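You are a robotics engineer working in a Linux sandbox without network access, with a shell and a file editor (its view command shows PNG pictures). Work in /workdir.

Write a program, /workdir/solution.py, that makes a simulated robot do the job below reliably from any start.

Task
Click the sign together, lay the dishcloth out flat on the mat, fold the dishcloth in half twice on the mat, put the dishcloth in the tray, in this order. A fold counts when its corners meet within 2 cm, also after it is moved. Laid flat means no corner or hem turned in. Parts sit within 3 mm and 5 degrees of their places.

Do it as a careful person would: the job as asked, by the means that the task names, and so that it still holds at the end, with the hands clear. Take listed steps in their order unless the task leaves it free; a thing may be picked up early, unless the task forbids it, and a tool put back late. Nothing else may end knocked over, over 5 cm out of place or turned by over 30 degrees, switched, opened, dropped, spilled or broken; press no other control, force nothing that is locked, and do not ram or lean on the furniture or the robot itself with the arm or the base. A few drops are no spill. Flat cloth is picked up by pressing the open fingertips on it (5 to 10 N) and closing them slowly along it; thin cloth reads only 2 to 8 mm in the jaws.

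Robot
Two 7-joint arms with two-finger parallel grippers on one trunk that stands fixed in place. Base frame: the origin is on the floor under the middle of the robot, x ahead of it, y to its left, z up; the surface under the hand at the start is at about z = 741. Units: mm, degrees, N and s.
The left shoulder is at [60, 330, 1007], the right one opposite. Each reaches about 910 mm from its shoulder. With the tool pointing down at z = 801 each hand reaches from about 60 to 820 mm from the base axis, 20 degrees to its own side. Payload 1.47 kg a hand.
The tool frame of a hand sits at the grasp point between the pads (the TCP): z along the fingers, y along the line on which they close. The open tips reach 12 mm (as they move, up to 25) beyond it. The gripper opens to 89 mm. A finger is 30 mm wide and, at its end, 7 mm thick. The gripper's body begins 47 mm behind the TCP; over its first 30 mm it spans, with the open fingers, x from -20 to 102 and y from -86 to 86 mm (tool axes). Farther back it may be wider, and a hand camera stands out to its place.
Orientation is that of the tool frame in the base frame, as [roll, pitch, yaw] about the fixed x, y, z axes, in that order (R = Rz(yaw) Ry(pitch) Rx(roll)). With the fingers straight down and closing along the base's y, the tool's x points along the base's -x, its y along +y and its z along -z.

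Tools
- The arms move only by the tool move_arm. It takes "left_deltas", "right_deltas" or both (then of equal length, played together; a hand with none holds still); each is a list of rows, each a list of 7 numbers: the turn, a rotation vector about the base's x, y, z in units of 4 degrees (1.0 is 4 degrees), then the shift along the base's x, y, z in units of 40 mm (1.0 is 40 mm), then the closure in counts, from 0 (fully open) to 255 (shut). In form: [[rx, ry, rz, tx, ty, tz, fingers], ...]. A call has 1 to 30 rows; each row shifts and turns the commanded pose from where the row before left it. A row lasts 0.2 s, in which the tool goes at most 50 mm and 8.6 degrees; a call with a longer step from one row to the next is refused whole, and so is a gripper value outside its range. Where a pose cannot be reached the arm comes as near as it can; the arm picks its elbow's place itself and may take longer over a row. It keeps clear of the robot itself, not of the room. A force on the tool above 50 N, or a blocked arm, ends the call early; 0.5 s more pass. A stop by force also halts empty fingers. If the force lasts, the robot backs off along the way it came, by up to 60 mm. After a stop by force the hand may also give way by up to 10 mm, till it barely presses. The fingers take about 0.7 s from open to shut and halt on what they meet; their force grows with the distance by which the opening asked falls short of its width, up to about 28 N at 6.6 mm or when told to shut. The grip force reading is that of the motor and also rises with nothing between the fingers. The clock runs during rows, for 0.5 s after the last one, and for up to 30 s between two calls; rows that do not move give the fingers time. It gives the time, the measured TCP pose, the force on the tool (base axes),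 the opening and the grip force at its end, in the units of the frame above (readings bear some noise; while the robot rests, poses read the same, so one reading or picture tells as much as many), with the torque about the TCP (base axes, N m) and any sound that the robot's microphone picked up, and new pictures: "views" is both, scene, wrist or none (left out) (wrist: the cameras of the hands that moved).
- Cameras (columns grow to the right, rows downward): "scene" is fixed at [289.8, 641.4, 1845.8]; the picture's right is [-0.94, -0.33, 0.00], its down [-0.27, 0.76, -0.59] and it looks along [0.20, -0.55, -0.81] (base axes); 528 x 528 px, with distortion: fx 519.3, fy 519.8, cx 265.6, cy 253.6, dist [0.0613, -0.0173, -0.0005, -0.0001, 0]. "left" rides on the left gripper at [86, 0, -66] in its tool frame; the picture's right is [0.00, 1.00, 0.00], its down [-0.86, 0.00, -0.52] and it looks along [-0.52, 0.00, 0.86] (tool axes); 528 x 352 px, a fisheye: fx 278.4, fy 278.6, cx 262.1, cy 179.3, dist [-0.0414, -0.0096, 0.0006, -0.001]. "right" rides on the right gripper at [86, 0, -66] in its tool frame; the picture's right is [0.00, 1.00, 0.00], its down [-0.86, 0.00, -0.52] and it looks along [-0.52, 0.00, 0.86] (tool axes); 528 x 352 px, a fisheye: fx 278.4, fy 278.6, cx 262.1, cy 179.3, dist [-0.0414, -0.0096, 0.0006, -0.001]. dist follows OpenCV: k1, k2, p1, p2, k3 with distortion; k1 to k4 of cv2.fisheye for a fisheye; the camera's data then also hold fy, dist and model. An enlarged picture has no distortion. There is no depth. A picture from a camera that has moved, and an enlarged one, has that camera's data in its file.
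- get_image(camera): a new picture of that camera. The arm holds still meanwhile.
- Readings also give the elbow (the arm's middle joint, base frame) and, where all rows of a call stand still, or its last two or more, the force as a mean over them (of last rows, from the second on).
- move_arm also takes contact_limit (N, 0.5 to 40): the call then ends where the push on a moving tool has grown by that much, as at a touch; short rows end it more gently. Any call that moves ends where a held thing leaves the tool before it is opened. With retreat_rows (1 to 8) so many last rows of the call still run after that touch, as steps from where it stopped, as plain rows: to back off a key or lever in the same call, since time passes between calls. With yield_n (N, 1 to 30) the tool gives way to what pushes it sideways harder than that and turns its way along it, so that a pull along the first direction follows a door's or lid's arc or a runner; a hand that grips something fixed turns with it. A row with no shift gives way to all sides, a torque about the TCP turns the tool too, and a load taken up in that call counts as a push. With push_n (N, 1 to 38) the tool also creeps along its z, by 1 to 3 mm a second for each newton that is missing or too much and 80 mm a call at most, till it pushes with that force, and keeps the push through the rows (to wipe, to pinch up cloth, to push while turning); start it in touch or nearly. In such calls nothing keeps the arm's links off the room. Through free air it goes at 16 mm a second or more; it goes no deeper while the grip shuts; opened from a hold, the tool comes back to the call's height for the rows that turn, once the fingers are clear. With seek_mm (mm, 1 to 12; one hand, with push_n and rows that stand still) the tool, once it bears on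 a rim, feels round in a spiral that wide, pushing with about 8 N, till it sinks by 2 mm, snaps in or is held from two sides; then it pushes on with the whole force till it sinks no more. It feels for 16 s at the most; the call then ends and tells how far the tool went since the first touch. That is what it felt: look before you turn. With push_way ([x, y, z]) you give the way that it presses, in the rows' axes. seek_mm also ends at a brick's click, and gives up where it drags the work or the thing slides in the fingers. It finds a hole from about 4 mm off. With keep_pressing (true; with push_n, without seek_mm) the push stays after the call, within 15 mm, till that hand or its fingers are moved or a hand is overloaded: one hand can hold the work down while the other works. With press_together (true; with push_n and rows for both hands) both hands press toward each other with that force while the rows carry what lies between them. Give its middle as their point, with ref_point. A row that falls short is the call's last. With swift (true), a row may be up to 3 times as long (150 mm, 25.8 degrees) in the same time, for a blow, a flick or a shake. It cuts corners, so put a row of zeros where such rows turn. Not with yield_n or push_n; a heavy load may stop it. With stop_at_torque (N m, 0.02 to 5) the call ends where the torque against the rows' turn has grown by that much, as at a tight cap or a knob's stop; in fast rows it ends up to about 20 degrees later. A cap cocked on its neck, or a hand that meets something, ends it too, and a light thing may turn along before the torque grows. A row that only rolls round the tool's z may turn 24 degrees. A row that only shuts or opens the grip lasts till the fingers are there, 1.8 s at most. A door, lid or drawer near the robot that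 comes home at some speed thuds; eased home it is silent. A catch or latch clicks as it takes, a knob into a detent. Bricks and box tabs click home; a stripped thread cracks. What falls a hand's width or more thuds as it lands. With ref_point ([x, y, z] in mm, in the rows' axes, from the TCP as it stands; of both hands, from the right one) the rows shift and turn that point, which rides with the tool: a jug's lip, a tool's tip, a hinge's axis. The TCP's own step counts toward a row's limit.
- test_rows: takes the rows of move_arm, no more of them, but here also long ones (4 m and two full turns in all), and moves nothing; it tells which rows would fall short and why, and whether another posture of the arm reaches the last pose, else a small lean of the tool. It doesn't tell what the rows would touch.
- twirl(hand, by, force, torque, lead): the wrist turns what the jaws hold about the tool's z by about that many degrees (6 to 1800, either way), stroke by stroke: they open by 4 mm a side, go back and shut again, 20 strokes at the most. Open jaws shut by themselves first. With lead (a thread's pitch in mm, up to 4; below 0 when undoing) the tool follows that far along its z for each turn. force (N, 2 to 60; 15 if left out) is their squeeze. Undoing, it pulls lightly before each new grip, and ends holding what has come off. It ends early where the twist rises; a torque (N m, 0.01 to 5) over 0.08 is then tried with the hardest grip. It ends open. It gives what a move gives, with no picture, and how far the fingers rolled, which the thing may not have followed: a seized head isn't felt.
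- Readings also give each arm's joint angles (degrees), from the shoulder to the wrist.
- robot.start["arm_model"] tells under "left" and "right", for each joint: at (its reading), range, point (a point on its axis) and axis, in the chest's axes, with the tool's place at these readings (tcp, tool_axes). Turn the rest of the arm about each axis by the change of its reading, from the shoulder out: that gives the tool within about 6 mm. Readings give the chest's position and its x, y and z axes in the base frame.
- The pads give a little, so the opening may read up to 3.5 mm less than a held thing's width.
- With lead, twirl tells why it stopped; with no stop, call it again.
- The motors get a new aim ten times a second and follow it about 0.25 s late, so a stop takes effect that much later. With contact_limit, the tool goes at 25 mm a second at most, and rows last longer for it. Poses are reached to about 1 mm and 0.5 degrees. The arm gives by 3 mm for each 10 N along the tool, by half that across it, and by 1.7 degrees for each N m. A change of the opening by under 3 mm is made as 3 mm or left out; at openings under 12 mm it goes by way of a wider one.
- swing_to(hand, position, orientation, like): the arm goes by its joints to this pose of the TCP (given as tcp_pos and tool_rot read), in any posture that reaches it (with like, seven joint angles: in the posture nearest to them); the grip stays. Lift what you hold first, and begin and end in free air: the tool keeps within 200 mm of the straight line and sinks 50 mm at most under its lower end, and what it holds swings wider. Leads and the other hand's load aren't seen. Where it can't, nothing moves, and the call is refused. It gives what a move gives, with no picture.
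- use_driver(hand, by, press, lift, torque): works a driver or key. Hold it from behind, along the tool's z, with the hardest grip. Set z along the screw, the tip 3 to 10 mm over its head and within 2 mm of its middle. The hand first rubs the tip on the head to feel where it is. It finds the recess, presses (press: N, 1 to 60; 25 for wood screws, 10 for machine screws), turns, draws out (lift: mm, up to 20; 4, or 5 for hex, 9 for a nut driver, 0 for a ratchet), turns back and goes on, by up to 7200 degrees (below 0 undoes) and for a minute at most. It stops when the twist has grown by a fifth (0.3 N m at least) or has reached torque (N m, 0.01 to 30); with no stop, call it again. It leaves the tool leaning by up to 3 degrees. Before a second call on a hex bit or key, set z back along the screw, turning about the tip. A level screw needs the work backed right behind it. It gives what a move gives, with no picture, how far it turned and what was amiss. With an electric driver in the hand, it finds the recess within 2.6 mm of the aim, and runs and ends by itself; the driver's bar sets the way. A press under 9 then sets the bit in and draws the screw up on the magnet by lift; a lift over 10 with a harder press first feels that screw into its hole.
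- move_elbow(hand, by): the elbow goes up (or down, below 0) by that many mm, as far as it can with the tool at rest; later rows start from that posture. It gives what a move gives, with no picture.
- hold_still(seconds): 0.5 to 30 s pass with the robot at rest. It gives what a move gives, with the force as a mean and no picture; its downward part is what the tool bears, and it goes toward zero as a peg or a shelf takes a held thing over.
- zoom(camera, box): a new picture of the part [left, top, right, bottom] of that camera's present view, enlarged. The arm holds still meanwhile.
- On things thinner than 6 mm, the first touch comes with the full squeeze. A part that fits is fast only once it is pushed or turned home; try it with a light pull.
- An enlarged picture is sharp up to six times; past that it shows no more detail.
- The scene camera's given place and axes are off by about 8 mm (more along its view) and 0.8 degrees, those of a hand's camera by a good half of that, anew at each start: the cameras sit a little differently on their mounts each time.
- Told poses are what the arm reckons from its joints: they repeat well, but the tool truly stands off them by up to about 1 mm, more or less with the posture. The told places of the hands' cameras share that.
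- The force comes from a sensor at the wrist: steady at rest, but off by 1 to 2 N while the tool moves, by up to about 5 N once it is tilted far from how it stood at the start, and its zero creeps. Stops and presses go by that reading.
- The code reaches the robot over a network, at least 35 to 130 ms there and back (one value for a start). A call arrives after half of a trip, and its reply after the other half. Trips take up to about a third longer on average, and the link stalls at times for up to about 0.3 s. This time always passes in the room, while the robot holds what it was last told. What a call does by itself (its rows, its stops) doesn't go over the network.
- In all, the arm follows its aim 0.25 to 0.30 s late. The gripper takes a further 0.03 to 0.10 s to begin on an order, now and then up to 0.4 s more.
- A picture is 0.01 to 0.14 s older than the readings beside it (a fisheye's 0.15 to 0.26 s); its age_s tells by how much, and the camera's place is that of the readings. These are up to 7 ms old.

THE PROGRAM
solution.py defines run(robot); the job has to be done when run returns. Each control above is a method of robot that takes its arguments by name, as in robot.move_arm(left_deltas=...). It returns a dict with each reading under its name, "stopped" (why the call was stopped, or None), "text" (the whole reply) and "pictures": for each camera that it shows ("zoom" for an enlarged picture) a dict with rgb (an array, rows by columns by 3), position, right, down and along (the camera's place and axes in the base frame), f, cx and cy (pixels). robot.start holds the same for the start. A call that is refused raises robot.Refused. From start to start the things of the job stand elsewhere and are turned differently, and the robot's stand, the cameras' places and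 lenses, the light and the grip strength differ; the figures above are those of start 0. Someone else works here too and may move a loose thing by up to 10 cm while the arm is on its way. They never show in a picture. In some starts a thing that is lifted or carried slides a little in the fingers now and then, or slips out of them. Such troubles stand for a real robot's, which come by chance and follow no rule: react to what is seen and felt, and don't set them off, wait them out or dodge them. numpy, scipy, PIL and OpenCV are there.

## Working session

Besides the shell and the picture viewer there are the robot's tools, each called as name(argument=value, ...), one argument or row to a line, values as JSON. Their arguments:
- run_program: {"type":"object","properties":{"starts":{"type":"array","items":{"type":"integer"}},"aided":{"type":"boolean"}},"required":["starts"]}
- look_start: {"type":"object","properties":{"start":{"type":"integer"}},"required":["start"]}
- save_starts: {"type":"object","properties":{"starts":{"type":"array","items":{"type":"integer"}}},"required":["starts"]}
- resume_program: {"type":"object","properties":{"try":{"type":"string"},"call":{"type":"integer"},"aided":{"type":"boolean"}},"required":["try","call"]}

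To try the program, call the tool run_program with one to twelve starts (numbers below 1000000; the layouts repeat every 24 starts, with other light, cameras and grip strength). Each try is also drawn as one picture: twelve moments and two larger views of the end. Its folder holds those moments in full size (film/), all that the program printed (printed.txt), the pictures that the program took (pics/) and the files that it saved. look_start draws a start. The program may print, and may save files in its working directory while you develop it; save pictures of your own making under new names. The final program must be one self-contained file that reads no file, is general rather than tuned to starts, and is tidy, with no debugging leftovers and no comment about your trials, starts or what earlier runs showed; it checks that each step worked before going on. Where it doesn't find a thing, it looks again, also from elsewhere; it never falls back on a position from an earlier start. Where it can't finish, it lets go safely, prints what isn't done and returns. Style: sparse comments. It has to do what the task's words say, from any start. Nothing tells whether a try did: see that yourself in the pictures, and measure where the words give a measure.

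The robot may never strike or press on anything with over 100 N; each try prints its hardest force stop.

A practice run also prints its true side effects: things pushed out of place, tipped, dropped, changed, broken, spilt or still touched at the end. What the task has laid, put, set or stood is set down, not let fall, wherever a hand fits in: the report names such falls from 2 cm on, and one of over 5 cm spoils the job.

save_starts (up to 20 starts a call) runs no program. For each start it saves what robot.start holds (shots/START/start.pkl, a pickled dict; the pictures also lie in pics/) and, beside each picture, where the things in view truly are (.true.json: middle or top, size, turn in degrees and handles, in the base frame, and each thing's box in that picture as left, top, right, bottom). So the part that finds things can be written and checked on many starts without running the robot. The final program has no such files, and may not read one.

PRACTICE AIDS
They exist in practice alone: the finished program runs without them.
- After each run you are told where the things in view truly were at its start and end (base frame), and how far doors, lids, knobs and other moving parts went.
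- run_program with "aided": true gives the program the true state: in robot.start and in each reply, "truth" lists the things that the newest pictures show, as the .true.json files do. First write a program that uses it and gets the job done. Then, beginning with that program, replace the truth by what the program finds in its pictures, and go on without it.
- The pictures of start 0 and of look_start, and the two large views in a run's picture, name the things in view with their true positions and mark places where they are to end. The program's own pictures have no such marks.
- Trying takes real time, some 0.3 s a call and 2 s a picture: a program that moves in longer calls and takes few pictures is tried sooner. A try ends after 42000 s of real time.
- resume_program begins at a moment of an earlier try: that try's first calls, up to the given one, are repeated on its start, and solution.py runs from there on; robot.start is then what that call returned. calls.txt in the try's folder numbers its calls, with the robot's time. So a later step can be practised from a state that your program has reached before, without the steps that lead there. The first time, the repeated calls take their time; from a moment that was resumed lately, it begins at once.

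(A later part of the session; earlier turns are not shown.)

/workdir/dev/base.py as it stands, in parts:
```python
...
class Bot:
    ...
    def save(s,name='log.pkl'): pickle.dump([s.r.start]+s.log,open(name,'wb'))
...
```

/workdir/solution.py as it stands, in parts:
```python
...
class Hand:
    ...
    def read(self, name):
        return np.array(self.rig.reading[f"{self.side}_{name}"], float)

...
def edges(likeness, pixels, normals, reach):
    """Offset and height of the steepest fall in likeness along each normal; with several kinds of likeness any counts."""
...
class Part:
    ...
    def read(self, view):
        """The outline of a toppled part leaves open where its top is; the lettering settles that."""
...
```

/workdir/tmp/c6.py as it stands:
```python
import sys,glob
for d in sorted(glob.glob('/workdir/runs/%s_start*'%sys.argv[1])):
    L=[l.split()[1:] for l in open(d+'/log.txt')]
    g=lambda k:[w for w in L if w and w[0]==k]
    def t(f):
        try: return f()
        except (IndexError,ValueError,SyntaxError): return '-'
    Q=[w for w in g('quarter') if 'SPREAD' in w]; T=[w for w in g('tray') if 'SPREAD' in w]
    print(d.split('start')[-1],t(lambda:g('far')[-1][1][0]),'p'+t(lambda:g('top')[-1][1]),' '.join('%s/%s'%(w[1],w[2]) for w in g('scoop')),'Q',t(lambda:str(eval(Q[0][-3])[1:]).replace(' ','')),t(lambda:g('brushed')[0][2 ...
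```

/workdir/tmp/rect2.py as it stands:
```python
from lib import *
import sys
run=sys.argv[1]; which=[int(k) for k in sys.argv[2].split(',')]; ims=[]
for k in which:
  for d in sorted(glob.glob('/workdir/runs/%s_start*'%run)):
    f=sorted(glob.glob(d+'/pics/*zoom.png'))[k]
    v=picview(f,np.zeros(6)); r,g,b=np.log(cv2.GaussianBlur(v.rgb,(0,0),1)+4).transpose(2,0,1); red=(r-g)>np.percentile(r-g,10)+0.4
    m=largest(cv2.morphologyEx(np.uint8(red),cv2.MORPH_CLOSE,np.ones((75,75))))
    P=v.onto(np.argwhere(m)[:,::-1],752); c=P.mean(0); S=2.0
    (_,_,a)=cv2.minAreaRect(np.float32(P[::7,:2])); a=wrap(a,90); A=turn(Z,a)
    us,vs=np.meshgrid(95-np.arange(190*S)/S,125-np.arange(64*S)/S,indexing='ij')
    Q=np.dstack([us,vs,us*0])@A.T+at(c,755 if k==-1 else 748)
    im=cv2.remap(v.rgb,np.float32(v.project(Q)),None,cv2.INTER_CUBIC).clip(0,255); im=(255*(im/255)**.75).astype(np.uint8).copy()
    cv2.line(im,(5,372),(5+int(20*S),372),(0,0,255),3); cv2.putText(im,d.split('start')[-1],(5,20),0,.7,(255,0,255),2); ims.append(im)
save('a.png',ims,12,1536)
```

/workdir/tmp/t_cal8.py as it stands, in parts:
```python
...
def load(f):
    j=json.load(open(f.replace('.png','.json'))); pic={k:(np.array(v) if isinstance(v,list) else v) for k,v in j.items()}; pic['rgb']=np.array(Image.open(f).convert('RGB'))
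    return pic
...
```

run_program(
  starts=[72,74,75,76,77,79,80,82,83,85,86,94],
  aided=true,
)

```text
start 72: the program ran to its end; ended at 448 s after 243 calls; force stops 0; side effects: none; picture: runs/214_start72/film.png
truly, at the start (base frame, mm): card frame middle [678.0, -317.0, 769.0], turned -164.0 degrees; offer card middle [693.0, 149.0, 778.0], turned -87.0 degrees; header clip middle [689.0, 272.0, 755.0], turned 82.0 degrees; sign post middle [685.0, -209.0, 749.0], turned 176.0 degrees; sign post middle [670.0, -111.0, 749.0], turned 98.0 degrees; dishcloth middle [458.0, 253.0, 739.0], its own corners [[316.0, 462.0, 741.0], [273.0, 199.0, 674.0], [592.0, 52.0, 742.0], [691.0, 315.0, 741.0]], 100% lying open; mat top [490.0, -100.0, 741.0], turned -90.0 degrees; show tray top [545.0, -543.0, 744.0], turned -80.0 degrees
truly, at the end (base frame, mm): card frame middle [678.0, -317.0, 769.0], turned -164.0 degrees; offer card middle [693.0, 149.0, 778.0], turned -87.0 degrees; header clip middle [689.0, 272.0, 755.0], turned 82.0 degrees; sign post middle [685.0, -207.0, 749.0], turned 86.0 degrees; sign post middle [670.0, -111.0, 749.0], turned 98.0 degrees; dishcloth middle [561.0, -548.0, 750.0], its own corners [[594.0, -441.0, 761.0], [589.0, -437.0, 748.0], [592.0, -436.0, 746.0], [597.0, -441.0, 745.0]], 27% lying open; mat top [490.0, -100.0, 741.0], turned -90.0 degrees; show tray top [545.0, -543.0, 744.0], turned -80.0 degrees; tray middle [545.0, -543.0, 771.0], turned -80.0 degrees
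Trying again: not all layers of the cloth were taken.

start 74: the program ran to its end; ended at 275 s after 148 calls; force stops 0; side effects: none; picture: runs/214_start74/film.png
truly, at the start (base frame, mm): card frame middle [746.0, -218.0, 768.0], turned 42.0 degrees; offer card middle [724.0, 163.0, 778.0], turned -62.0 degrees; header clip middle [749.0, 254.0, 755.0], turned -138.0 degrees; sign post middle [667.0, -189.0, 749.0], turned -68.0 degrees; dishcloth middle [449.0, 237.0, 739.0], its own corners [[273.0, 397.0, 711.0], [276.0, 119.0, 690.0], [634.0, 90.0, 742.0], [655.0, 361.0, 741.0]], 95% lying open; mat top [490.0, -100.0, 741.0], turned -90.0 degrees; show tray top [610.0, -449.0, 744.0], turned -94.0 degrees; card block middle [723.0, 162.0, 750.0], turned -62.0 degrees; sign foot middle [715.0, 0.0, 752.0], turned -90.0 degrees
truly, at the end (base frame, mm): card frame middle [746.0, -218.0, 768.0], turned 42.0 degrees; offer card middle [724.0, 163.0, 778.0], turned -62.0 degrees; header clip middle [749.0, 254.0, 755.0], turned -138.0 degrees; sign post middle [616.0, 198.0, 749.0], turned 124.0 degrees; sign post middle [667.0, -189.0, 749.0], turned -68.0 degrees; dishcloth middle [534.0, -456.0, 752.0], its own corners [[578.0, -348.0, 760.0], [576.0, -349.0, 747.0], [575.0, -350.0, 746.0], [580.0, -355.0, 745.0]], 26% lying open; mat top [490.0, -100.0, 741.0], turned -90.0 degrees; show tray top [610.0, -449.0, 744.0], turned -94.0 degrees; tray middle [610.0, -449.0, 771.0], turned -94.0 degrees

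start 75: the program ran to its end; ended at 312 s after 162 calls; force stops 0; side effects: none; picture: runs/214_start75/film.png
truly, at the start (base frame, mm): card frame middle [620.0, -316.0, 769.0], turned -156.0 degrees; offer card middle [679.0, 106.0, 778.0], turned -88.0 degrees; header clip middle [637.0, 122.0, 755.0], turned -90.0 degrees; sign post middle [657.0, -143.0, 749.0], turned 165.0 degrees; sign post middle [663.0, -226.0, 749.0], turned -94.0 degrees; dishcloth middle [408.0, 213.0, 740.0], its own corners [[218.0, 345.0, 702.0], [217.0, 64.0, 725.0], [614.0, 87.0, 741.0], [593.0, 368.0, 741.0]], 100% lying open; mat top [440.0, -150.0, 741.0], turned -90.0 degrees; show tray top [544.0, -545.0, 744.0], turned -101.0 degrees; card block middle [677.0, 106.0, 750.0], turned -88.0 degrees; sign foot middle [665.0, -50.0, 752.0], turned -90.0 degrees; leaflet middle [838.0, -18.0, 873.0], turned -98.0 degrees
truly, at the end (base frame, mm): card frame middle [620.0, -316.0, 769.0], turned -156.0 degrees; offer card middle [679.0, 106.0, 778.0], turned -88.0 degrees; header clip middle [637.0, 122.0, 755.0], turned -90.0 degrees; sign post middle [657.0, -143.0, 749.0], turned 165.0 degrees; sign post middle [663.0, -226.0, 749.0], turned -94.0 degrees; dishcloth middle [471.0, -528.0, 751.0], its own corners [[530.0, -432.0, 759.0], [527.0, -432.0, 755.0], [537.0, -433.0, 756.0], [539.0, -435.0, 751.0]], 26% lying open; mat top [440.0, -150.0, 741.0], turned -90.0 degrees; show tray top [544.0, -545.0, 744.0], turned -101.0 degrees; tray middle [544.0, -545.0, 771.0], turned -101.0 degrees

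start 76: the program ran to its end; ended at 549 s after 302 calls; force stops 0; side effects: none; picture: runs/214_start76/film.png
truly, at the start (base frame, mm): card frame middle [619.0, -209.0, 769.0], turned 18.0 degrees; offer card middle [644.0, 78.0, 778.0], turned -92.0 degrees; header clip middle [706.0, 148.0, 755.0], turned 96.0 degrees; sign post middle [659.0, -328.0, 749.0], turned 115.0 degrees; sign post middle [742.0, -320.0, 749.0], turned -153.0 degrees; dishcloth middle [402.0, 270.0, 739.0], its own corners [[249.0, 472.0, 741.0], [223.0, 204.0, 671.0], [547.0, 77.0, 742.0], [631.0, 345.0, 741.0]], 100% lying open; mat top [440.0, -150.0, 741.0], turned -90.0 degrees; show tray top [490.0, -585.0, 744.0], turned -92.0 degrees
truly, at the end (base frame, mm): card frame middle [619.0, -209.0, 769.0], turned 18.0 degrees; offer card middle [644.0, 78.0, 778.0], turned -92.0 degrees; header clip middle [706.0, 148.0, 755.0], turned 96.0 degrees; sign post middle [659.0, -328.0, 749.0], turned 115.0 degrees; sign post middle [742.0, -320.0, 749.0], turned -153.0 degrees; dishcloth middle [446.0, -42.0, 745.0], its own corners [[518.0, 55.0, 742.0], [492.0, 67.0, 744.0], [488.0, 63.0, 743.0], [490.0, 61.0, 742.0]], 28% lying open; mat top [440.0, -150.0, 741.0], turned -90.0 degrees; show tray top [490.0, -585.0, 744.0], turned -92.0 degrees; sign foot middle [665.0, -50.0, 752.0], turned -90.0 degrees; card block middle [642.0, 78.0, 750.0], turned -92.0 degrees; leaflet middle [859.0, 28.0, 873.0], turned -92.0 degrees; tray middle [490.0, -585.0, 771.0], turned -92.0 degrees
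Trying again: not all layers of the cloth were taken.
Trying again: not all layers of the cloth were taken.
Trying again: not all layers of the cloth were taken.
FAILED it failed three times

start 77: the program ran to its end; ended at 390 s after 215 calls; force stops 0; side effects: none; picture: runs/214_start77/film.png
truly, at the start (base frame, mm): card frame middle [683.0, -55.0, 768.0], turned -178.0 degrees; offer card middle [697.0, 162.0, 778.0], turned -103.0 degrees; header clip middle [634.0, 251.0, 755.0], turned 95.0 degrees; sign post middle [738.0, -223.0, 749.0], turned 125.0 degrees; sign post middle [677.0, -166.0, 749.0], turned -86.0 degrees; dishcloth middle [400.0, 307.0, 739.0], its own corners [[221.0, 406.0, 675.0], [227.0, 132.0, 738.0], [622.0, 213.0, 741.0], [561.0, 488.0, 741.0]], 100% lying open; mat top [440.0, -50.0, 741.0], turned -90.0 degrees; show tray top [524.0, -487.0, 744.0], turned -81.0 degrees; sign foot middle [665.0, 50.0, 752.0], turned -90.0 degrees; card block middle [696.0, 162.0, 750.0], turned -103.0 degrees; tray middle [524.0, -487.0, 771.0], turned -81.0 degrees
truly, at the end (base frame, mm): card frame middle [683.0, -55.0, 768.0], turned -178.0 degrees; offer card middle [697.0, 162.0, 778.0], turned -103.0 degrees; header clip middle [634.0, 251.0, 755.0], turned 95.0 degrees; sign post middle [738.0, -223.0, 749.0], turned 125.0 degrees; sign post middle [677.0, -166.0, 749.0], turned -86.0 degrees; dishcloth middle [521.0, -485.0, 749.0], its own corners [[583.0, -383.0, 753.0], [556.0, -373.0, 754.0], [552.0, -375.0, 751.0], [555.0, -378.0, 747.0]], 29% lying open; mat top [440.0, -50.0, 741.0], turned -90.0 degrees; show tray top [524.0, -487.0, 744.0], turned -81.0 degrees; tray middle [524.0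, -487.0, 771.0], turned -81.0 degrees
Trying again: not all layers of the cloth were taken.

start 79: the program ran to its end; ended at 303 s after 161 calls; force stops 0; side effects: none; picture: runs/214_start79/film.png
truly, at the start (base frame, mm): card frame middle [712.0, -244.0, 768.0], turned 175.0 degrees; offer card middle [581.0, 219.0, 778.0], turned -60.0 degrees; header clip middle [592.0, 334.0, 755.0], turned -137.0 degrees; sign post middle [651.0, -147.0, 749.0], turned -98.0 degrees; sign post middle [597.0, -94.0, 749.0], turned 95.0 degrees; dishcloth middle [361.0, 337.0, 739.0], its own corners [[212.0, 542.0, 741.0], [173.0, 276.0, 679.0], [502.0, 141.0, 742.0], [592.0, 407.0, 741.0]], 100% lying open; mat top [390.0, -50.0, 741.0], turned -90.0 degrees; show tray top [499.0, -434.0, 744.0], turned -95.0 degrees; card block middle [579.0, 218.0, 750.0], turned -60.0 degrees; sign foot middle [615.0, 50.0, 752.0], turned -90.0 degrees; leaflet middle [812.0, 90.0, 873.0], turned -90.0 degrees
truly, at the end (base frame, mm): card frame middle [712.0, -244.0, 768.0], turned 175.0 degrees; offer card middle [581.0, 219.0, 778.0], turned -60.0 degrees; header clip middle [585.0, 335.0, 755.0], turned -144.0 degrees; sign post middle [651.0, -147.0, 749.0], turned -98.0 degrees; sign post middle [597.0, -94.0, 749.0], turned 95.0 degrees; dishcloth middle [428.0, -428.0, 750.0], its own corners [[498.0, -330.0, 757.0], [484.0, -321.0, 761.0], [479.0, -331.0, 746.0], [483.0, -339.0, 745.0]], 27% lying open; mat top [390.0, -50.0, 741.0], turned -90.0 degrees; show tray top [499.0, -434.0, 744.0], turned -95.0 degrees; tray middle [499.0, -434.0, 771.0], turned -95.0 degrees

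start 80: the program ran to its end; ended at 374 s after 195 calls; force stops 0; side effects: none; picture: runs/214_start80/film.png
truly, at the start (base frame, mm): card frame middle [684.0, -127.0, 768.0], turned -114.0 degrees; offer card middle [679.0, 257.0, 778.0], turned -88.0 degrees; header clip middle [702.0, 403.0, 755.0], turned 6.0 degrees; sign post middle [610.0, 261.0, 749.0], turned -27.0 degrees; sign post middle [803.0, -183.0, 749.0], turned 130.0 degrees; dishcloth middle [409.0, 314.0, 740.0], its own corners [[273.0, 526.0, 741.0], [222.0, 265.0, 677.0], [545.0, 121.0, 742.0], [633.0, 347.0, 741.0]], 97% lying open; mat top [440.0, 0.0, 741.0], turned -90.0 degrees; show tray top [522.0, -421.0, 744.0], turned -87.0 degrees; card block middle [677.0, 256.0, 750.0], turned -88.0 degrees; sign foot middle [665.0, 100.0, 752.0], turned -90.0 degrees; tray middle [522.0, -421.0, 771.0], turned -87.0 degrees
truly, at the end (base frame, mm): card frame middle [684.0, -127.0, 768.0], turned -114.0 degrees; offer card middle [679.0, 257.0, 778.0], turned -88.0 degrees; header clip middle [702.0, 403.0, 755.0], turned 6.0 degrees; sign post middle [610.0, 261.0, 749.0], turned -27.0 degrees; sign post middle [803.0, -183.0, 749.0], turned 130.0 degrees; dishcloth middle [455.0, -421.0, 750.0], its own corners [[508.0, -322.0, 756.0], [495.0, -313.0, 757.0], [496.0, -313.0, 755.0], [500.0, -317.0, 746.0]], 27% lying open; mat top [440.0, 0.0, 741.0], turned -90.0 degrees; show tray top [522.0, -421.0, 744.0], turned -87.0 degrees; tray middle [522.0, -421.0, 771.0], turned -87.0 degrees

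start 82: the program ran to its end; ended at 287 s after 155 calls; force stops 0; side effects: none; picture: runs/214_start82/film.png
truly, at the start (base frame, mm): card frame middle [700.0, -240.0, 768.0], turned -79.0 degrees; offer card middle [743.0, 162.0, 778.0], turned -100.0 degrees; header clip middle [721.0, 269.0, 755.0], turned -3.0 degrees; sign post middle [676.0, -98.0, 750.0], turned -20.0 degrees; sign post middle [767.0, -70.0, 749.0], turned 109.0 degrees; dishcloth middle [461.0, 312.0, 740.0], its own corners [[267.0, 431.0, 698.0], [274.0, 153.0, 736.0], [673.0, 198.0, 741.0], [637.0, 477.0, 741.0]], 100% lying open; mat top [490.0, -50.0, 741.0], turned -90.0 degrees; show tray top [592.0, -472.0, 744.0], turned -91.0 degrees; sign foot middle [715.0, 50.0, 752.0], turned -90.0 degrees
truly, at the end (base frame, mm): card frame middle [700.0, -240.0, 768.0], turned -79.0 degrees; offer card middle [743.0, 162.0, 778.0], turned -100.0 degrees; header clip middle [721.0, 269.0, 755.0], turned -3.0 degrees; sign post middle [676.0, -98.0, 750.0], turned -20.0 degrees; sign post middle [767.0, -70.0, 749.0], turned 109.0 degrees; dishcloth middle [517.0, -475.0, 750.0], its own corners [[587.0, -378.0, 756.0], [577.0, -366.0, 749.0], [574.0, -379.0, 746.0], [578.0, -390.0, 745.0]], 27% lying open; mat top [490.0, -50.0, 741.0], turned -90.0 degrees; show tray top [592.0, -472.0, 744.0], turned -91.0 degrees; tray middle [592.0, -472.0, 771.0], turned -91.0 degrees

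start 83: the program ran to its end; ended at 300 s after 164 calls; force stops 0; side effects: none; picture: runs/214_start83/film.png
truly, at the start (base frame, mm): card frame middle [715.0, -44.0, 768.0], turned 104.0 degrees; offer card middle [625.0, 317.0, 778.0], turned -119.0 degrees; header clip middle [758.0, 407.0, 755.0], turned -20.0 degrees; sign post middle [694.0, -169.0, 749.0], turned -71.0 degrees; sign post middle [615.0, 53.0, 750.0], turned -17.0 degrees; dishcloth middle [400.0, 460.0, 739.0], its own corners [[233.0, 651.0, 740.0], [225.0, 379.0, 673.0], [556.0, 276.0, 742.0], [623.0, 549.0, 741.0]], 99% lying open; mat top [440.0, 50.0, 741.0], turned -90.0 degrees; show tray top [565.0, -367.0, 744.0], turned -94.0 degrees; card block middle [623.0, 318.0, 750.0], turned -119.0 degrees; tray middle [565.0, -367.0, 771.0], turned -94.0 degrees; sign foot middle [665.0, 150.0, 752.0], turned -90.0 degrees
truly, at the end (base frame, mm): card frame middle [715.0, -44.0, 768.0], turned 104.0 degrees; offer card middle [625.0, 317.0, 778.0], turned -119.0 degrees; header clip middle [758.0, 407.0, 755.0], turned -20.0 degrees; sign post middle [694.0, -169.0, 749.0], turned -71.0 degrees; sign post middle [615.0, 53.0, 750.0], turned -17.0 degrees; dishcloth middle [495.0, -363.0, 750.0], its own corners [[569.0, -263.0, 759.0], [557.0, -257.0, 756.0], [549.0, -271.0, 746.0], [551.0, -276.0, 745.0]], 27% lying open; mat top [440.0, 50.0, 741.0], turned -90.0 degrees; show tray top [565.0, -367.0, 744.0], turned -94.0 degrees; tray middle [565.0, -367.0, 771.0], turned -94.0 degrees; stock carton middle [870.0, -470.0, 795.0], turned -90.0 degrees

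start 85: the program ran to its end; ended at 286 s after 149 calls; force stops 0; side effects: none; picture: runs/214_start85/film.png
truly, at the start (base frame, mm): card frame middle [709.0, -202.0, 768.0], turned -128.0 degrees; offer card middle [615.0, 223.0, 778.0], turned -64.0 degrees; header clip middle [547.0, 405.0, 755.0], turned 57.0 degrees; sign post middle [599.0, -66.0, 775.0], turned -109.0 degrees; sign post middle [591.0, -142.0, 749.0], turned -141.0 degrees; dishcloth middle [373.0, 349.0, 742.0], its own corners [[222.0, 549.0, 741.0], [165.0, 282.0, 697.0], [521.0, 160.0, 742.0], [585.0, 426.0, 751.0]], 100% lying open; mat top [390.0, -50.0, 741.0], turned -90.0 degrees; show tray top [501.0, -437.0, 744.0], turned -84.0 degrees; card block middle [613.0, 223.0, 750.0], turned -64.0 degrees; sign foot middle [615.0, 50.0, 752.0], turned -90.0 degrees; tray middle [501.0, -437.0, 771.0], turned -84.0 degrees; leaflet middle [774.0, 87.0, 873.0], turned -91.0 degrees
truly, at the end (base frame, mm): card frame middle [709.0, -202.0, 768.0], turned -128.0 degrees; offer card middle [615.0, 223.0, 778.0], turned -64.0 degrees; header clip middle [547.0, 405.0, 755.0], turned 57.0 degrees; sign post middle [599.0, -66.0, 775.0], turned -109.0 degrees; sign post middle [591.0, -142.0, 749.0], turned -141.0 degrees; dishcloth middle [436.0, -444.0, 749.0], its own corners [[490.0, -340.0, 759.0], [480.0, -331.0, 752.0], [479.0, -340.0, 747.0], [487.0, -349.0, 745.0]], 26% lying open; mat top [390.0, -50.0, 741.0], turned -90.0 degrees; show tray top [501.0, -437.0, 744.0], turned -84.0 degrees; tray middle [501.0, -437.0, 771.0], turned -84.0 degrees

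start 86: the program ran to its end; ended at 439 s after 241 calls; force stops 0; side effects: none; picture: runs/214_start86/film.png
truly, at the start (base frame, mm): card frame middle [751.0, -263.0, 768.0], turned -141.0 degrees; offer card middle [763.0, 161.0, 778.0], turned -71.0 degrees; header clip middle [779.0, 326.0, 755.0], turned -79.0 degrees; sign post middle [690.0, 205.0, 749.0], turned -34.0 degrees; sign post middle [721.0, -60.0, 749.0], turned 54.0 degrees; dishcloth middle [510.0, 308.0, 739.0], its own corners [[378.0, 523.0, 741.0], [322.0, 264.0, 675.0], [637.0, 106.0, 742.0], [741.0, 358.0, 741.0]], 100% lying open; mat top [540.0, -50.0, 741.0], turned -90.0 degrees; show tray top [629.0, -493.0, 744.0], turned -84.0 degrees
truly, at the end (base frame, mm): card frame middle [751.0, -263.0, 768.0], turned -141.0 degrees; offer card middle [763.0, 161.0, 778.0], turned -71.0 degrees; header clip middle [781.0, 326.0, 755.0], turned -81.0 degrees; sign post middle [696.0, 202.0, 749.0], turned -37.0 degrees; sign post middle [721.0, -60.0, 749.0], turned 54.0 degrees; dishcloth middle [557.0, -505.0, 750.0], its own corners [[602.0, -399.0, 758.0], [597.0, -396.0, 747.0], [597.0, -397.0, 746.0], [601.0, -403.0, 745.0]], 27% lying open; mat top [540.0, -50.0, 741.0], turned -90.0 degrees; show tray top [629.0, -493.0, 744.0], turned -84.0 degrees; tray middle [629.0, -493.0, 771.0], turned -84.0 degrees
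Trying again: not all layers of the cloth were taken.

start 94: the program ran to its end; ended at 314 s after 160 calls; force stops 0; side effects: none; picture: runs/214_start94/film.png
truly, at the start (base frame, mm): card frame middle [702.0, -204.0, 768.0], turned -170.0 degrees; offer card middle [639.0, 302.0, 778.0], turned -62.0 degrees; header clip middle [679.0, 409.0, 755.0], turned 107.0 degrees; sign post middle [761.0, -99.0, 749.0], turned -139.0 degrees; sign post middle [645.0, -81.0, 749.0], turned -127.0 degrees; dishcloth middle [405.0, 338.0, 739.0], its own corners [[227.0, 515.0, 731.0], [223.0, 237.0, 686.0], [576.0, 168.0, 742.0], [620.0, 446.0, 741.0]], 100% lying open; mat top [440.0, 0.0, 741.0], turned -90.0 degrees; show tray top [540.0, -423.0, 744.0], turned -98.0 degrees; card block middle [637.0, 301.0, 750.0], turned -62.0 degrees; tray middle [540.0, -423.0, 771.0], turned -98.0 degrees; sign foot middle [665.0, 100.0, 752.0], turned -90.0 degrees
truly, at the end (base frame, mm): card frame middle [702.0, -204.0, 768.0], turned -170.0 degrees; offer card middle [639.0, 302.0, 778.0], turned -62.0 degrees; header clip middle [679.0, 409.0, 755.0], turned 107.0 degrees; sign post middle [761.0, -99.0, 749.0], turned -139.0 degrees; sign post middle [645.0, -81.0, 749.0], turned -127.0 degrees; dishcloth middle [465.0, -414.0, 750.0], its own corners [[527.0, -316.0, 753.0], [520.0, -314.0, 751.0], [527.0, -313.0, 751.0], [529.0, -319.0, 745.0]], 27% lying open; mat top [440.0, 0.0, 741.0], turned -90.0 degrees; show tray top [540.0, -423.0, 744.0], turned -98.0 degrees; tray middle [540.0, -423.0, 771.0], turned -98.0 degrees
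```

```bash
cd /workdir; python3 - <<'E'
import cv2,numpy as np
d='runs/213_start297/pics/'
ims=[cv2.imread(d+f+'.png') for f in ('420_left','426_right','441_left','447_right','463_left','469_right')]
cv2.imwrite('tmp/b.png',np.vstack([np.hstack(ims[:3]),np.hstack(ims[3:])]))
E
python3 tmp/bal.py 214 | head -6; python3 tmp/c6.py 214 | cut -c1-170; cd tmp; python3 rect2.py 214 -2,-1
```

```text
10 Q mean  [-0.5 -4.1 -1.3  0.6  8.1  0.7 -3.2  3.9  9.7] sd [1.3 1.4 0.5 2.2 3.9 0.8 3.5 3.2 2.1]
T mean [-3.1 -6.6 -2.8  0.   4.7  3.8 -7.3 -1.4  9.3] sd [1.2 2.5 2.7 5.3 5.6 4.7 8.3 4.7 5. ]
shear [ 7.1 12.7] [3.3 2.7]
0 mat 14.7 max 18.1 n>19 0 tray 18.2 max 26.2 n>19 4
1 mat 15.4 max 19.1 n>19 1 tray 18.6 max 26.8 n>19 4
2 mat 16.1 max 20.0 n>19 1 tray 19.2 max 27.3 n>19 4
72 r p0 8.5/6.8 6.8/2.4 3.7/3.7 Q [[2,4,0],[9,6,12]] y199 N - - [[0,-4,-2],[1,4,0],[-1,1,12]] 15 S [[0,-4,-2],[2,1,0],[-2,-3,12]] T [[-3,-6,-1],[3,0,2],[0,-5,15]] 16 16 w
74 r p60 7.6/6.9 3.7/3.7 Q [[3,8,1],[8,8,14]] y217 N - - [[-1,-3,-1],[3,9,0],[1,4,12]] 15 S [[-2,-4,-1],[3,5,0],[1,0,12]] T [[-4,-6,-1],[-1,1,1],[-3,1,14]] 17 17 w
75 r p36 7.9/6.3 4.0/3.6 Q [[4,8,1],[8,10,10]] y190 N - - [[-1,-4,-1],[4,8,1],[1,4,10]] 14 S [[-1,-3,-1],[4,4,1],[0,2,10]] T [[-2,-2,-5],[10,1,-1],[7,1,3]] 13 13 w
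76 r p5 7.6/6.3 4.0/2.3 3.3/2.6 6.9/2.6 Q [[-3,5,1],[6,17,9]] y175 N - - [[-2,-2,-1],[-4,5,1],[-8,7,6]] 13 S - T - - - w
77 r p0 7.5/6.5 2.0/2.0 9.2/3.1 Q [[-2,5,2],[4,16,9]] y195 N - - [[-1,-5,-1],[-3,3,2],[-10,3,9]] 16 S [[-2,-5,-1],[-4,4,2],[-28,-15,4]] T [[-2,-4,-4],[-4,1,3],[-28,-16,2]
79 r p36 7.5/6.3 6.3/2.7 Q [[-1,9,1],[4,15,11]] y180 N - - [[-2,-3,-1],[-1,9,1],[-7,7,10]] 16 S [[-2,-3,-1],[-2,8,1],[-16,-7,9]] T [[-3,-8,-1],[-6,9,15],[-19,-1,11]] 24 2
80 r p0 8.4/6.8 3.2/2.8 Q [[-2,6,2],[3,5,10]] y191 N - - [[1,-4,-1],[-1,6,2],[-1,1,9]] 11 S [[0,-5,-1],[0,4,2],[-5,-7,9]] T [[-3,-5,-9],[1,0,2],[-10,-11,1]] 16 16 w
82 r p1 7.5/6.3 3.3/3.3 Q [[0,9,2],[4,12,11]] y193 N - - [[-1,-6,-1],[0,9,2],[-4,5,10]] 16 S [[-1,-5,-1],[1,9,2],[-9,-5,11]] T [[-4,-11,-1],[-3,13,3],[-13,1,10]] 24 24 w
83 l p8 5.6/5.3 9.9/6.8 Q [[-2,16,4],[-3,13,13]] y217 N - - [[-2,-1,-1],[-3,17,0],[-9,10,9]] 18 S [[-1,-1,-1],[-3,16,1],[-19,-1,9]] T [[-2,-5,-1],[-8,14,10],[-20,8,13]] 2
85 r p29 6.0/5.6 3.6/3.2 Q [[0,10,0],[3,15,13]] y183 N - - [[-2,-5,-1],[0,9,0],[-6,6,12]] 17 S [[-2,-5,-1],[0,9,0],[-11,-2,13]] T [[-6,-10,-2],[-3,9,5],[-11,-2,12]] 21 21
86 r p0 8.7/6.8 2.8/2.5 4.0/3.7 Q [[0,11,1],[5,13,8]] y197 N - - [[1,-5,-2],[0,11,1],[-4,7,9]] 17 S [[0,-5,-2],[0,7,1],[-6,-2,8]] T [[-2,-7,-1],[0,1,1],[-4,-3,12]] 14 14 
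94 r p5 7.4/5.9 4.3/3.5 Q [[4,4,0],[10,10,7]] y193 N - - [[1,-5,-2],[3,4,0],[0,3,5]] 11 S [[0,-5,-2],[2,1,0],[-3,-3,5]] T [[-2,-6,-6],[7,-1,0],[0,-3,2]] 12 12 w
```

View /workdir/tmp/b.png

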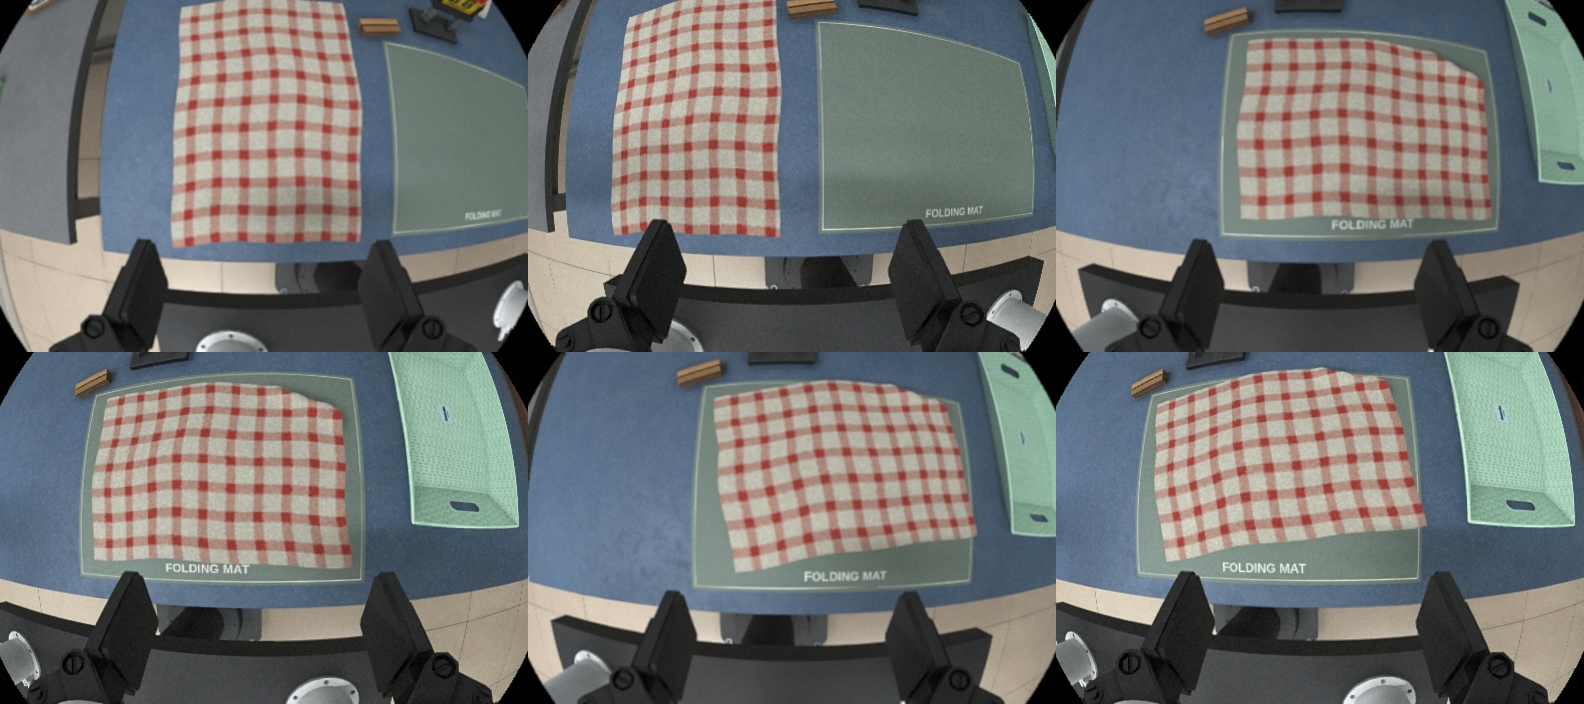

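View /workdir/tmp/a.png

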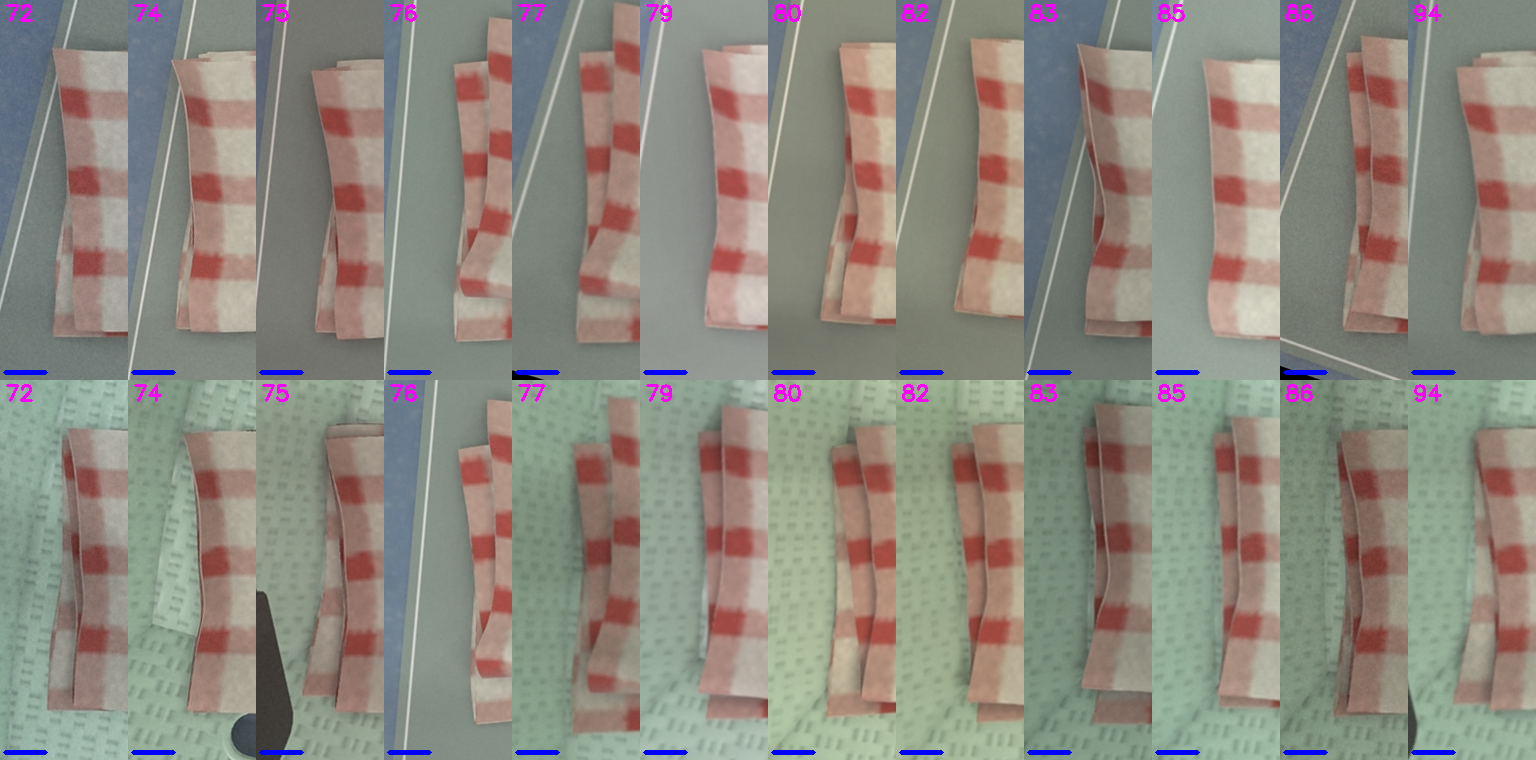

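```bash
cd /workdir; cp tmp/final_213.py solution.py; cat > tmp/p4.py <<'E'
import glob,numpy as np,sys,re
np.set_printoptions(precision=1,suppress=True,linewidth=200)
R=[]
for d in sorted(glob.glob('/workdir/runs/*_start*')):
    r=int(d.split('/')[-1][:3])
    if r<156 or r in (163,166,167): continue
    try: L=[l.split()[1:] for l in open(d+'/log.txt')]
    except FileNotFoundError: continue
    g=lambda k:[w for w in L if w and w[0]==k]
    q=[w for w in g('quarter') if 'SPREAD' in w]; t=[w for w in g('tray') if 'SPREAD' in w]; sc=g('scoop')
    cfg=' '.join(g('CFG')[0][1:]) if g('CFG') else ''
    if len(q)<2 or len(sc)<2 or not g('strip') or 'a=47' in cfg or 'ps=-' in cfg: continue
    i=[k for k,w in enumerate(L) if w is q[0]][0]; sp=[w for w in L[i:] if w and w[0]=='scoop']; f2=[w for w in L[:i] if w and w[0]=='scoop'][-1]
    if not sp: continue
    q1,q2=np.array(eval(q[0][-3])),np.array(eval(q[1][-3]))
    d1=re.search(r'd1=(\d+)',cfg) or re.search(r'CFG=dict\(.*d1=(\d+)',open(d+'/solution.py').read())
    R.append((r,int(d.split('start')[-1]),int(d1[1]),q1[1,1],q1[2,1],q2[1,1],q2[2,1],int(q[1][-1]),len(sp),float(sp[0][1]),float(sp[0][2]),int(t[0][-1]) if t else 99,float(f2[1]),float(f2[2]),q1[1,0],q2[1,0]))
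R=np.array(R,float); np.save('/workdir/tmp/p4.npy',R); print(len(R))
def tab(col,edges,name):
    print(name)
    for a,b in zip(edges,edges[1:]):
        m=(R[:,col]>=a)&(R[:,col]<b)
        if m.any(): print('  [%g,%g) n=%d retry=%d thin=%d fail=%d big=%d medT=%.0f matfail=%d c2v=%.1f'%(a,b,m.sum(),(R[m,8]>1).sum(),(R[m,10]<3.3).sum(),(R[m,11]>20).sum(),(R[m,11]>25).sum(),np.median(R[m,11]),(R[m,7]>20).sum(),np.median(R[m,3])))
tab(2,[5,7,9,10,11,12,14,20],'d1'); tab(3,[-40,-9,-6,-3,0,3,6,9,12,60],'Q1 c2v'); tab(5,[-40,-9,-6,-3,0,3,6,9,12,60],'Q2 c2v'); tab(15,[-40,-6,-3,0,3,6,9,60],'Q2 c2u')
E
python3 tmp/p4.py
```

```text
187
d1
  [5,7) n=12 retry=4 thin=7 fail=6 big=3 medT=19 matfail=0 c2v=8.0
  [7,9) n=2 retry=0 thin=1 fail=2 big=1 medT=34 matfail=0 c2v=7.5
  [9,10) n=6 retry=1 thin=3 fail=1 big=1 medT=18 matfail=1 c2v=5.5
  [10,11) n=70 retry=5 thin=32 fail=9 big=7 medT=14 matfail=4 c2v=3.0
  [11,12) n=40 retry=0 thin=15 fail=4 big=2 medT=14 matfail=1 c2v=3.0
  [14,20) n=57 retry=1 thin=29 fail=6 big=2 medT=11 matfail=3 c2v=0.0
Q1 c2v
  [-9,-6) n=1 retry=0 thin=1 fail=0 big=0 medT=20 matfail=0 c2v=-7.0
  [-6,-3) n=10 retry=0 thin=6 fail=1 big=0 medT=12 matfail=0 c2v=-5.0
  [-3,0) n=28 retry=0 thin=16 fail=3 big=2 medT=11 matfail=1 c2v=-2.0
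  [0,3) n=56 retry=5 thin=27 fail=5 big=2 medT=14 matfail=1 c2v=1.0
  [3,6) n=54 retry=3 thin=24 fail=5 big=3 medT=13 matfail=1 c2v=4.0
  [6,9) n=23 retry=1 thin=8 fail=2 big=2 medT=16 matfail=1 c2v=6.0
  [9,12) n=9 retry=1 thin=4 fail=6 big=2 medT=23 matfail=1 c2v=10.0
  [12,60) n=6 retry=1 thin=1 fail=6 big=5 medT=30 matfail=4 c2v=16.0
Q2 c2v
  [-6,-3) n=10 retry=0 thin=7 fail=1 big=0 medT=12 matfail=0 c2v=-5.0
  [-3,0) n=28 retry=0 thin=14 fail=3 big=2 medT=11 matfail=1 c2v=-2.0
  [0,3) n=56 retry=5 thin=27 fail=5 big=2 medT=13 matfail=0 c2v=1.0
  [3,6) n=55 retry=3 thin=26 fail=5 big=3 medT=14 matfail=2 c2v=4.0
  [6,9) n=22 retry=1 thin=8 fail=2 big=2 medT=16 matfail=1 c2v=6.0
  [9,12) n=9 retry=1 thin=4 fail=6 big=2 medT=23 matfail=1 c2v=9.0
  [12,60) n=7 retry=1 thin=1 fail=6 big=5 medT=27 matfail=4 c2v=16.0
Q2 c2u
  [-40,-6) n=1 retry=1 thin=1 fail=1 big=1 medT=51 matfail=0 c2v=0.0
  [-6,-3) n=5 retry=1 thin=2 fail=3 big=3 medT=27 matfail=1 c2v=5.0
  [-3,0) n=34 retry=5 thin=16 fail=8 big=6 medT=14 matfail=2 c2v=2.0
  [0,3) n=70 retry=3 thin=28 fail=10 big=4 medT=13 matfail=2 c2v=3.0
  [3,6) n=56 retry=1 thin=25 fail=2 big=0 medT=12 matfail=0 c2v=2.0
  [6,9) n=12 retry=0 thin=10 fail=2 big=1 medT=14 matfail=1 c2v=2.5
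  [9,60) n=9 retry=0 thin=5 fail=2 big=1 medT=18 matfail=3 c2v=2.0
```

```bash
cd /workdir; sed -i "s/q1\[1,0\],q2\[1,0\]))/q1[1,0],q2[1,0],float(g('top')[-1][1]) if g('top') and g('top')[-1][1].isdigit() else -1,g('far')[-1][1][0]=='r' if g('far') else -1,q2[2,0],q2[0,0],*(np.array(eval(t[0][-3]))[1:].ravel() if t else [0]*6)))/" tmp/p4.py; python3 tmp/p4.py >/dev/null; python3 - <<'E'
import numpy as np
np.set_printoptions(precision=1,suppress=True,linewidth=220)
R=np.load('/workdir/tmp/p4.npy')
print('run st d1 | c2v c2u c3u Qs | pull right | f2 | scoops | T c2 c3')
for r in R[R[:,11]>20]: print('%d %d d%d | %d %d %d Q%d | p%d %s | %.1f/%.1f | n%d %.1f/%.1f | T%d'%(r[0],r[1],r[2],r[5],r[15],r[18],r[7],r[16],'lr'[int(r[17])],r[12],r[13],r[8],r[9],r[10],r[11]),r[20:26].astype(int))
for run in np.unique(R[:,0]):
    m=R[:,0]==run; print(int(run),m.sum(),'u %.1f v %.1f fail %d'%(np.median(R[m,15]),np.median(R[m,5]),(R[m,11]>20).sum()),end=' ; ')
print()
ok=R[:,5]<9
for nm,g in (('pull<6',(R[:,16]<6)&(R[:,16]>=0)),('pull>=6',R[:,16]>=6),('?',R[:,16]<0)):
    for a,b in ((-20,-1.5),(-1.5,1.5),(1.5,4.5),(4.5,7.5),(7.5,40)):
        m=ok&g&(R[:,15]>a)&(R[:,15]<b); print(nm,a,b,m.sum(),'fail',(R[m,11]>20).sum(),'retry',(R[m,8]>1).sum())
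E
grep -n "across \* (" tmp/final_1*.py
```

```text
run st d1 | c2v c2u c3u Qs | pull right | f2 | scoops | T c2 c3
156 94 d17 | 15 17 20 Q31 | p0 r | 6.2/4.3 | n1 8.6/3.9 | T24 [ 2 20  0  1 15  9]
158 179 d17 | 17 -4 -3 Q37 | p0 l | 7.6/3.6 | n1 5.6/3.6 | T27 [ -9   7  17 -19   2   7]
159 76 d17 | 0 -7 -5 Q11 | p0 r | 7.6/6.9 | n2 2.3/2.0 | T51 [-12   2   5 -42 -29  -1]
159 77 d17 | 1 3 1 Q12 | p0 r | 6.8/4.8 | n1 3.7/3.1 | T21 [  1  -1   1 -16  -8  -9]
159 79 d17 | 3 7 -2 Q12 | p26 r | 8.4/6.9 | n1 6.3/3.9 | T21 [  8   1   2 -11  -5  -4]
160 204 d17 | 2 0 -6 Q12 | p11 r | 10.1/9.7 | n1 3.6/3.1 | T22 [12  0  7  1 -5  6]
162 76 d8 | 16 1 1 Q17 | p3 r | 9.2/9.2 | n1 7.9/7.6 | T48 [-10   8   9 -42 -22   0]
162 77 d8 | -1 1 0 Q11 | p0 r | 7.5/6.5 | n1 5.4/2.7 | T21 [  0  -6  -6 -16  -9 -11]
164 82 d11 | 10 -5 -11 Q15 | p0 r | 10.5/10.5 | n1 10.5/7.5 | T44 [-14   5   9 -41 -14  -7]
164 91 d11 | 3 7 9 Q36 | p52 l | 6.8/6.5 | n1 3.0/3.0 | T30 [ 8 -4 -1  3 -8  0]
168 89 d9 | 22 -2 6 Q30 | p1 l | 10.8/10.5 | n3 2.5/2.5 | T76 [  1  15  29 -50 -31  -4]
176 76 d11 | 3 1 0 Q12 | p2 r | 7.9/6.3 | n1 6.9/3.6 | T23 [  2  -4   2 -15 -17   5]
180 250 d10 | 12 0 11 Q36 | p0 r | 7.5/4.8 | n1 6.5/3.5 | T34 [-7 -1  1  4 25  7]
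187 259 d10 | 7 36 40 Q96 | p56 l | 8.7/3.5 | n1 7.2/3.2 | T38 [ 31   3   4  28 -18  18]
196 274 d10 | 2 -1 -4 Q13 | p3 r | 7.4/6.2 | n2 6.2/2.0 | T22 [  3  -3   2 -16 -14  -1]
198 72 d10 | -2 2 -2 Q21 | p21 r | 7.5/6.8 | n1 8.5/4.1 | T28 [  5  -6   1 -13 -16  -5]
198 77 d10 | -1 -1 0 Q10 | p17 r | 6.5/4.8 | n1 6.8/3.7 | T26 [ -1  -5   0 -18 -18   1]
198 80 d10 | 2 -2 -2 Q13 | p20 r | 8.0/6.4 | n3 6.8/2.4 | T27 [ -6 -11   1 -16 -21   3]
209 72 d10 | 7 2 9 Q15 | p0 r | 7.1/3.7 | n2 4.4/2.4 | T41 [ -3   0   2 -26 -32  -1]
209 82 d10 | 9 0 1 Q14 | p1 r | 8.7/6.0 | n1 6.3/3.3 | T23 [ -4   9  10 -13  -6  12]
209 86 d10 | 11 -2 4 Q40 | p0 r | 7.8/4.7 | n1 3.7/3.1 | T46 [ 3 14 -1  9 37 13]
211 72 d11 | -6 3 3 Q13 | p0 r | 8.5/7.1 | n1 8.2/2.7 | T22 [ 0 -9 -1 -3 -9 11]
214 76 d6 | 5 -4 -8 Q13 | p5 r | 7.6/6.3 | n3 4.0/2.3 | T99 [0 0 0 0 0 0]
214 77 d6 | 3 -3 -10 Q16 | p0 r | 7.5/6.5 | n2 2.0/2.0 | T32 [ -4   1   3 -28 -16   2]
214 79 d6 | 9 -1 -7 Q16 | p36 r | 7.5/6.3 | n1 6.3/2.7 | T24 [ -6   9  15 -19  -1  11]
214 82 d6 | 9 0 -4 Q16 | p1 r | 7.5/6.3 | n1 3.3/3.3 | T24 [ -3  13   3 -13   1  10]
214 83 d6 | 17 -3 -9 Q18 | p8 l | 5.6/5.3 | n1 9.9/6.8 | T26 [ -8  14  10 -20   8  13]
214 85 d6 | 9 0 -6 Q17 | p29 r | 6.0/5.6 | n1 3.6/3.2 | T21 [ -3   9   5 -11  -2  12]
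156 12 u 4.0 v -0.5 fail 1 ; 157 10 u 4.0 v -0.5 fail 0 ; 158 11 u 3.0 v -1.0 fail 1 ; 159 12 u 4.0 v 1.0 fail 3 ; 160 12 u 2.5 v -0.5 fail 1 ; 162 6 u 1.5 v 3.5 fail 2 ; 164 12 u 2.0 v 3.5 fail 2 ; 168 6 u 2.0 v 5.5 fail 1 ; 176 12 u 2.0 v 3.5 fail 1 ; 180 11 u 1.0 v 5.0 fail 1 ; 181 3 u 3.0 v 4.0 fail 0 ; 187 12 u 3.0 v 3.0 fail 1 ; 196 11 u 0.0 v 2.0 fail 1 ; 198 9 u 0.0 v 2.0 fail 3 ; 209 12 u -1.5 v 4.0 fail 3 ; 211 12 u -0.5 v 1.0 fail 1 ; 212 12 u 0.5 v 2.5 fail 0 ; 214 12 u 0.0 v 8.5 fail 6 ; 
pull<6 -20 -1.5 16 fail 3 retry 4
pull<6 -1.5 1.5 30 fail 3 retry 2
pull<6 1.5 4.5 40 fail 3 retry 2
pull<6 4.5 7.5 11 fail 0 retry 0
pull<6 7.5 40 5 fail 0 retry 0
pull>=6 -20 -1.5 4 fail 1 retry 1
pull>=6 -1.5 1.5 22 fail 2 retry 0
pull>=6 1.5 4.5 28 fail 1 retry 0
pull>=6 4.5 7.5 7 fail 2 retry 0
pull>=6 7.5 40 8 fail 1 retry 0
? -20 -1.5 0 fail 0 retry 0
? -1.5 1.5 0 fail 0 retry 0
? 1.5 4.5 0 fail 0 retry 0
? 4.5 7.5 0 fail 0 retry 0
? 7.5 40 0 fail 0 retry 0
tmp/final_144.py:1957:    shift = along * ((far_end(hand, end) - end) @ along) + across * (0.14 * pull - 3.5)
tmp/final_161.py:2397:    shift = along * ((far_end(hand, end) - end) @ along - overrun) + across * (0.14 * pull - 3.5)
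tmp/final_165.py:2397:    shift = along * ((far_end(hand, end) - end) @ along - overrun) + across * (0.14 * pull - 3.5)
tmp/final_178.py:2397:    shift = along * ((far_end(hand, end) - end) @ along - overrun) + across * (0.14 * pull - 3.5)
tmp/final_194.py:2408:    shift = along * ((far_end(hand, end) - end) @ along - overrun) + across * (0.14 * pull - 5)
tmp/final_197.py:2456:    shift = along * ((far_end(hand, end) - end) @ along - overrun) + across * (0.14 * pull - 5)
```

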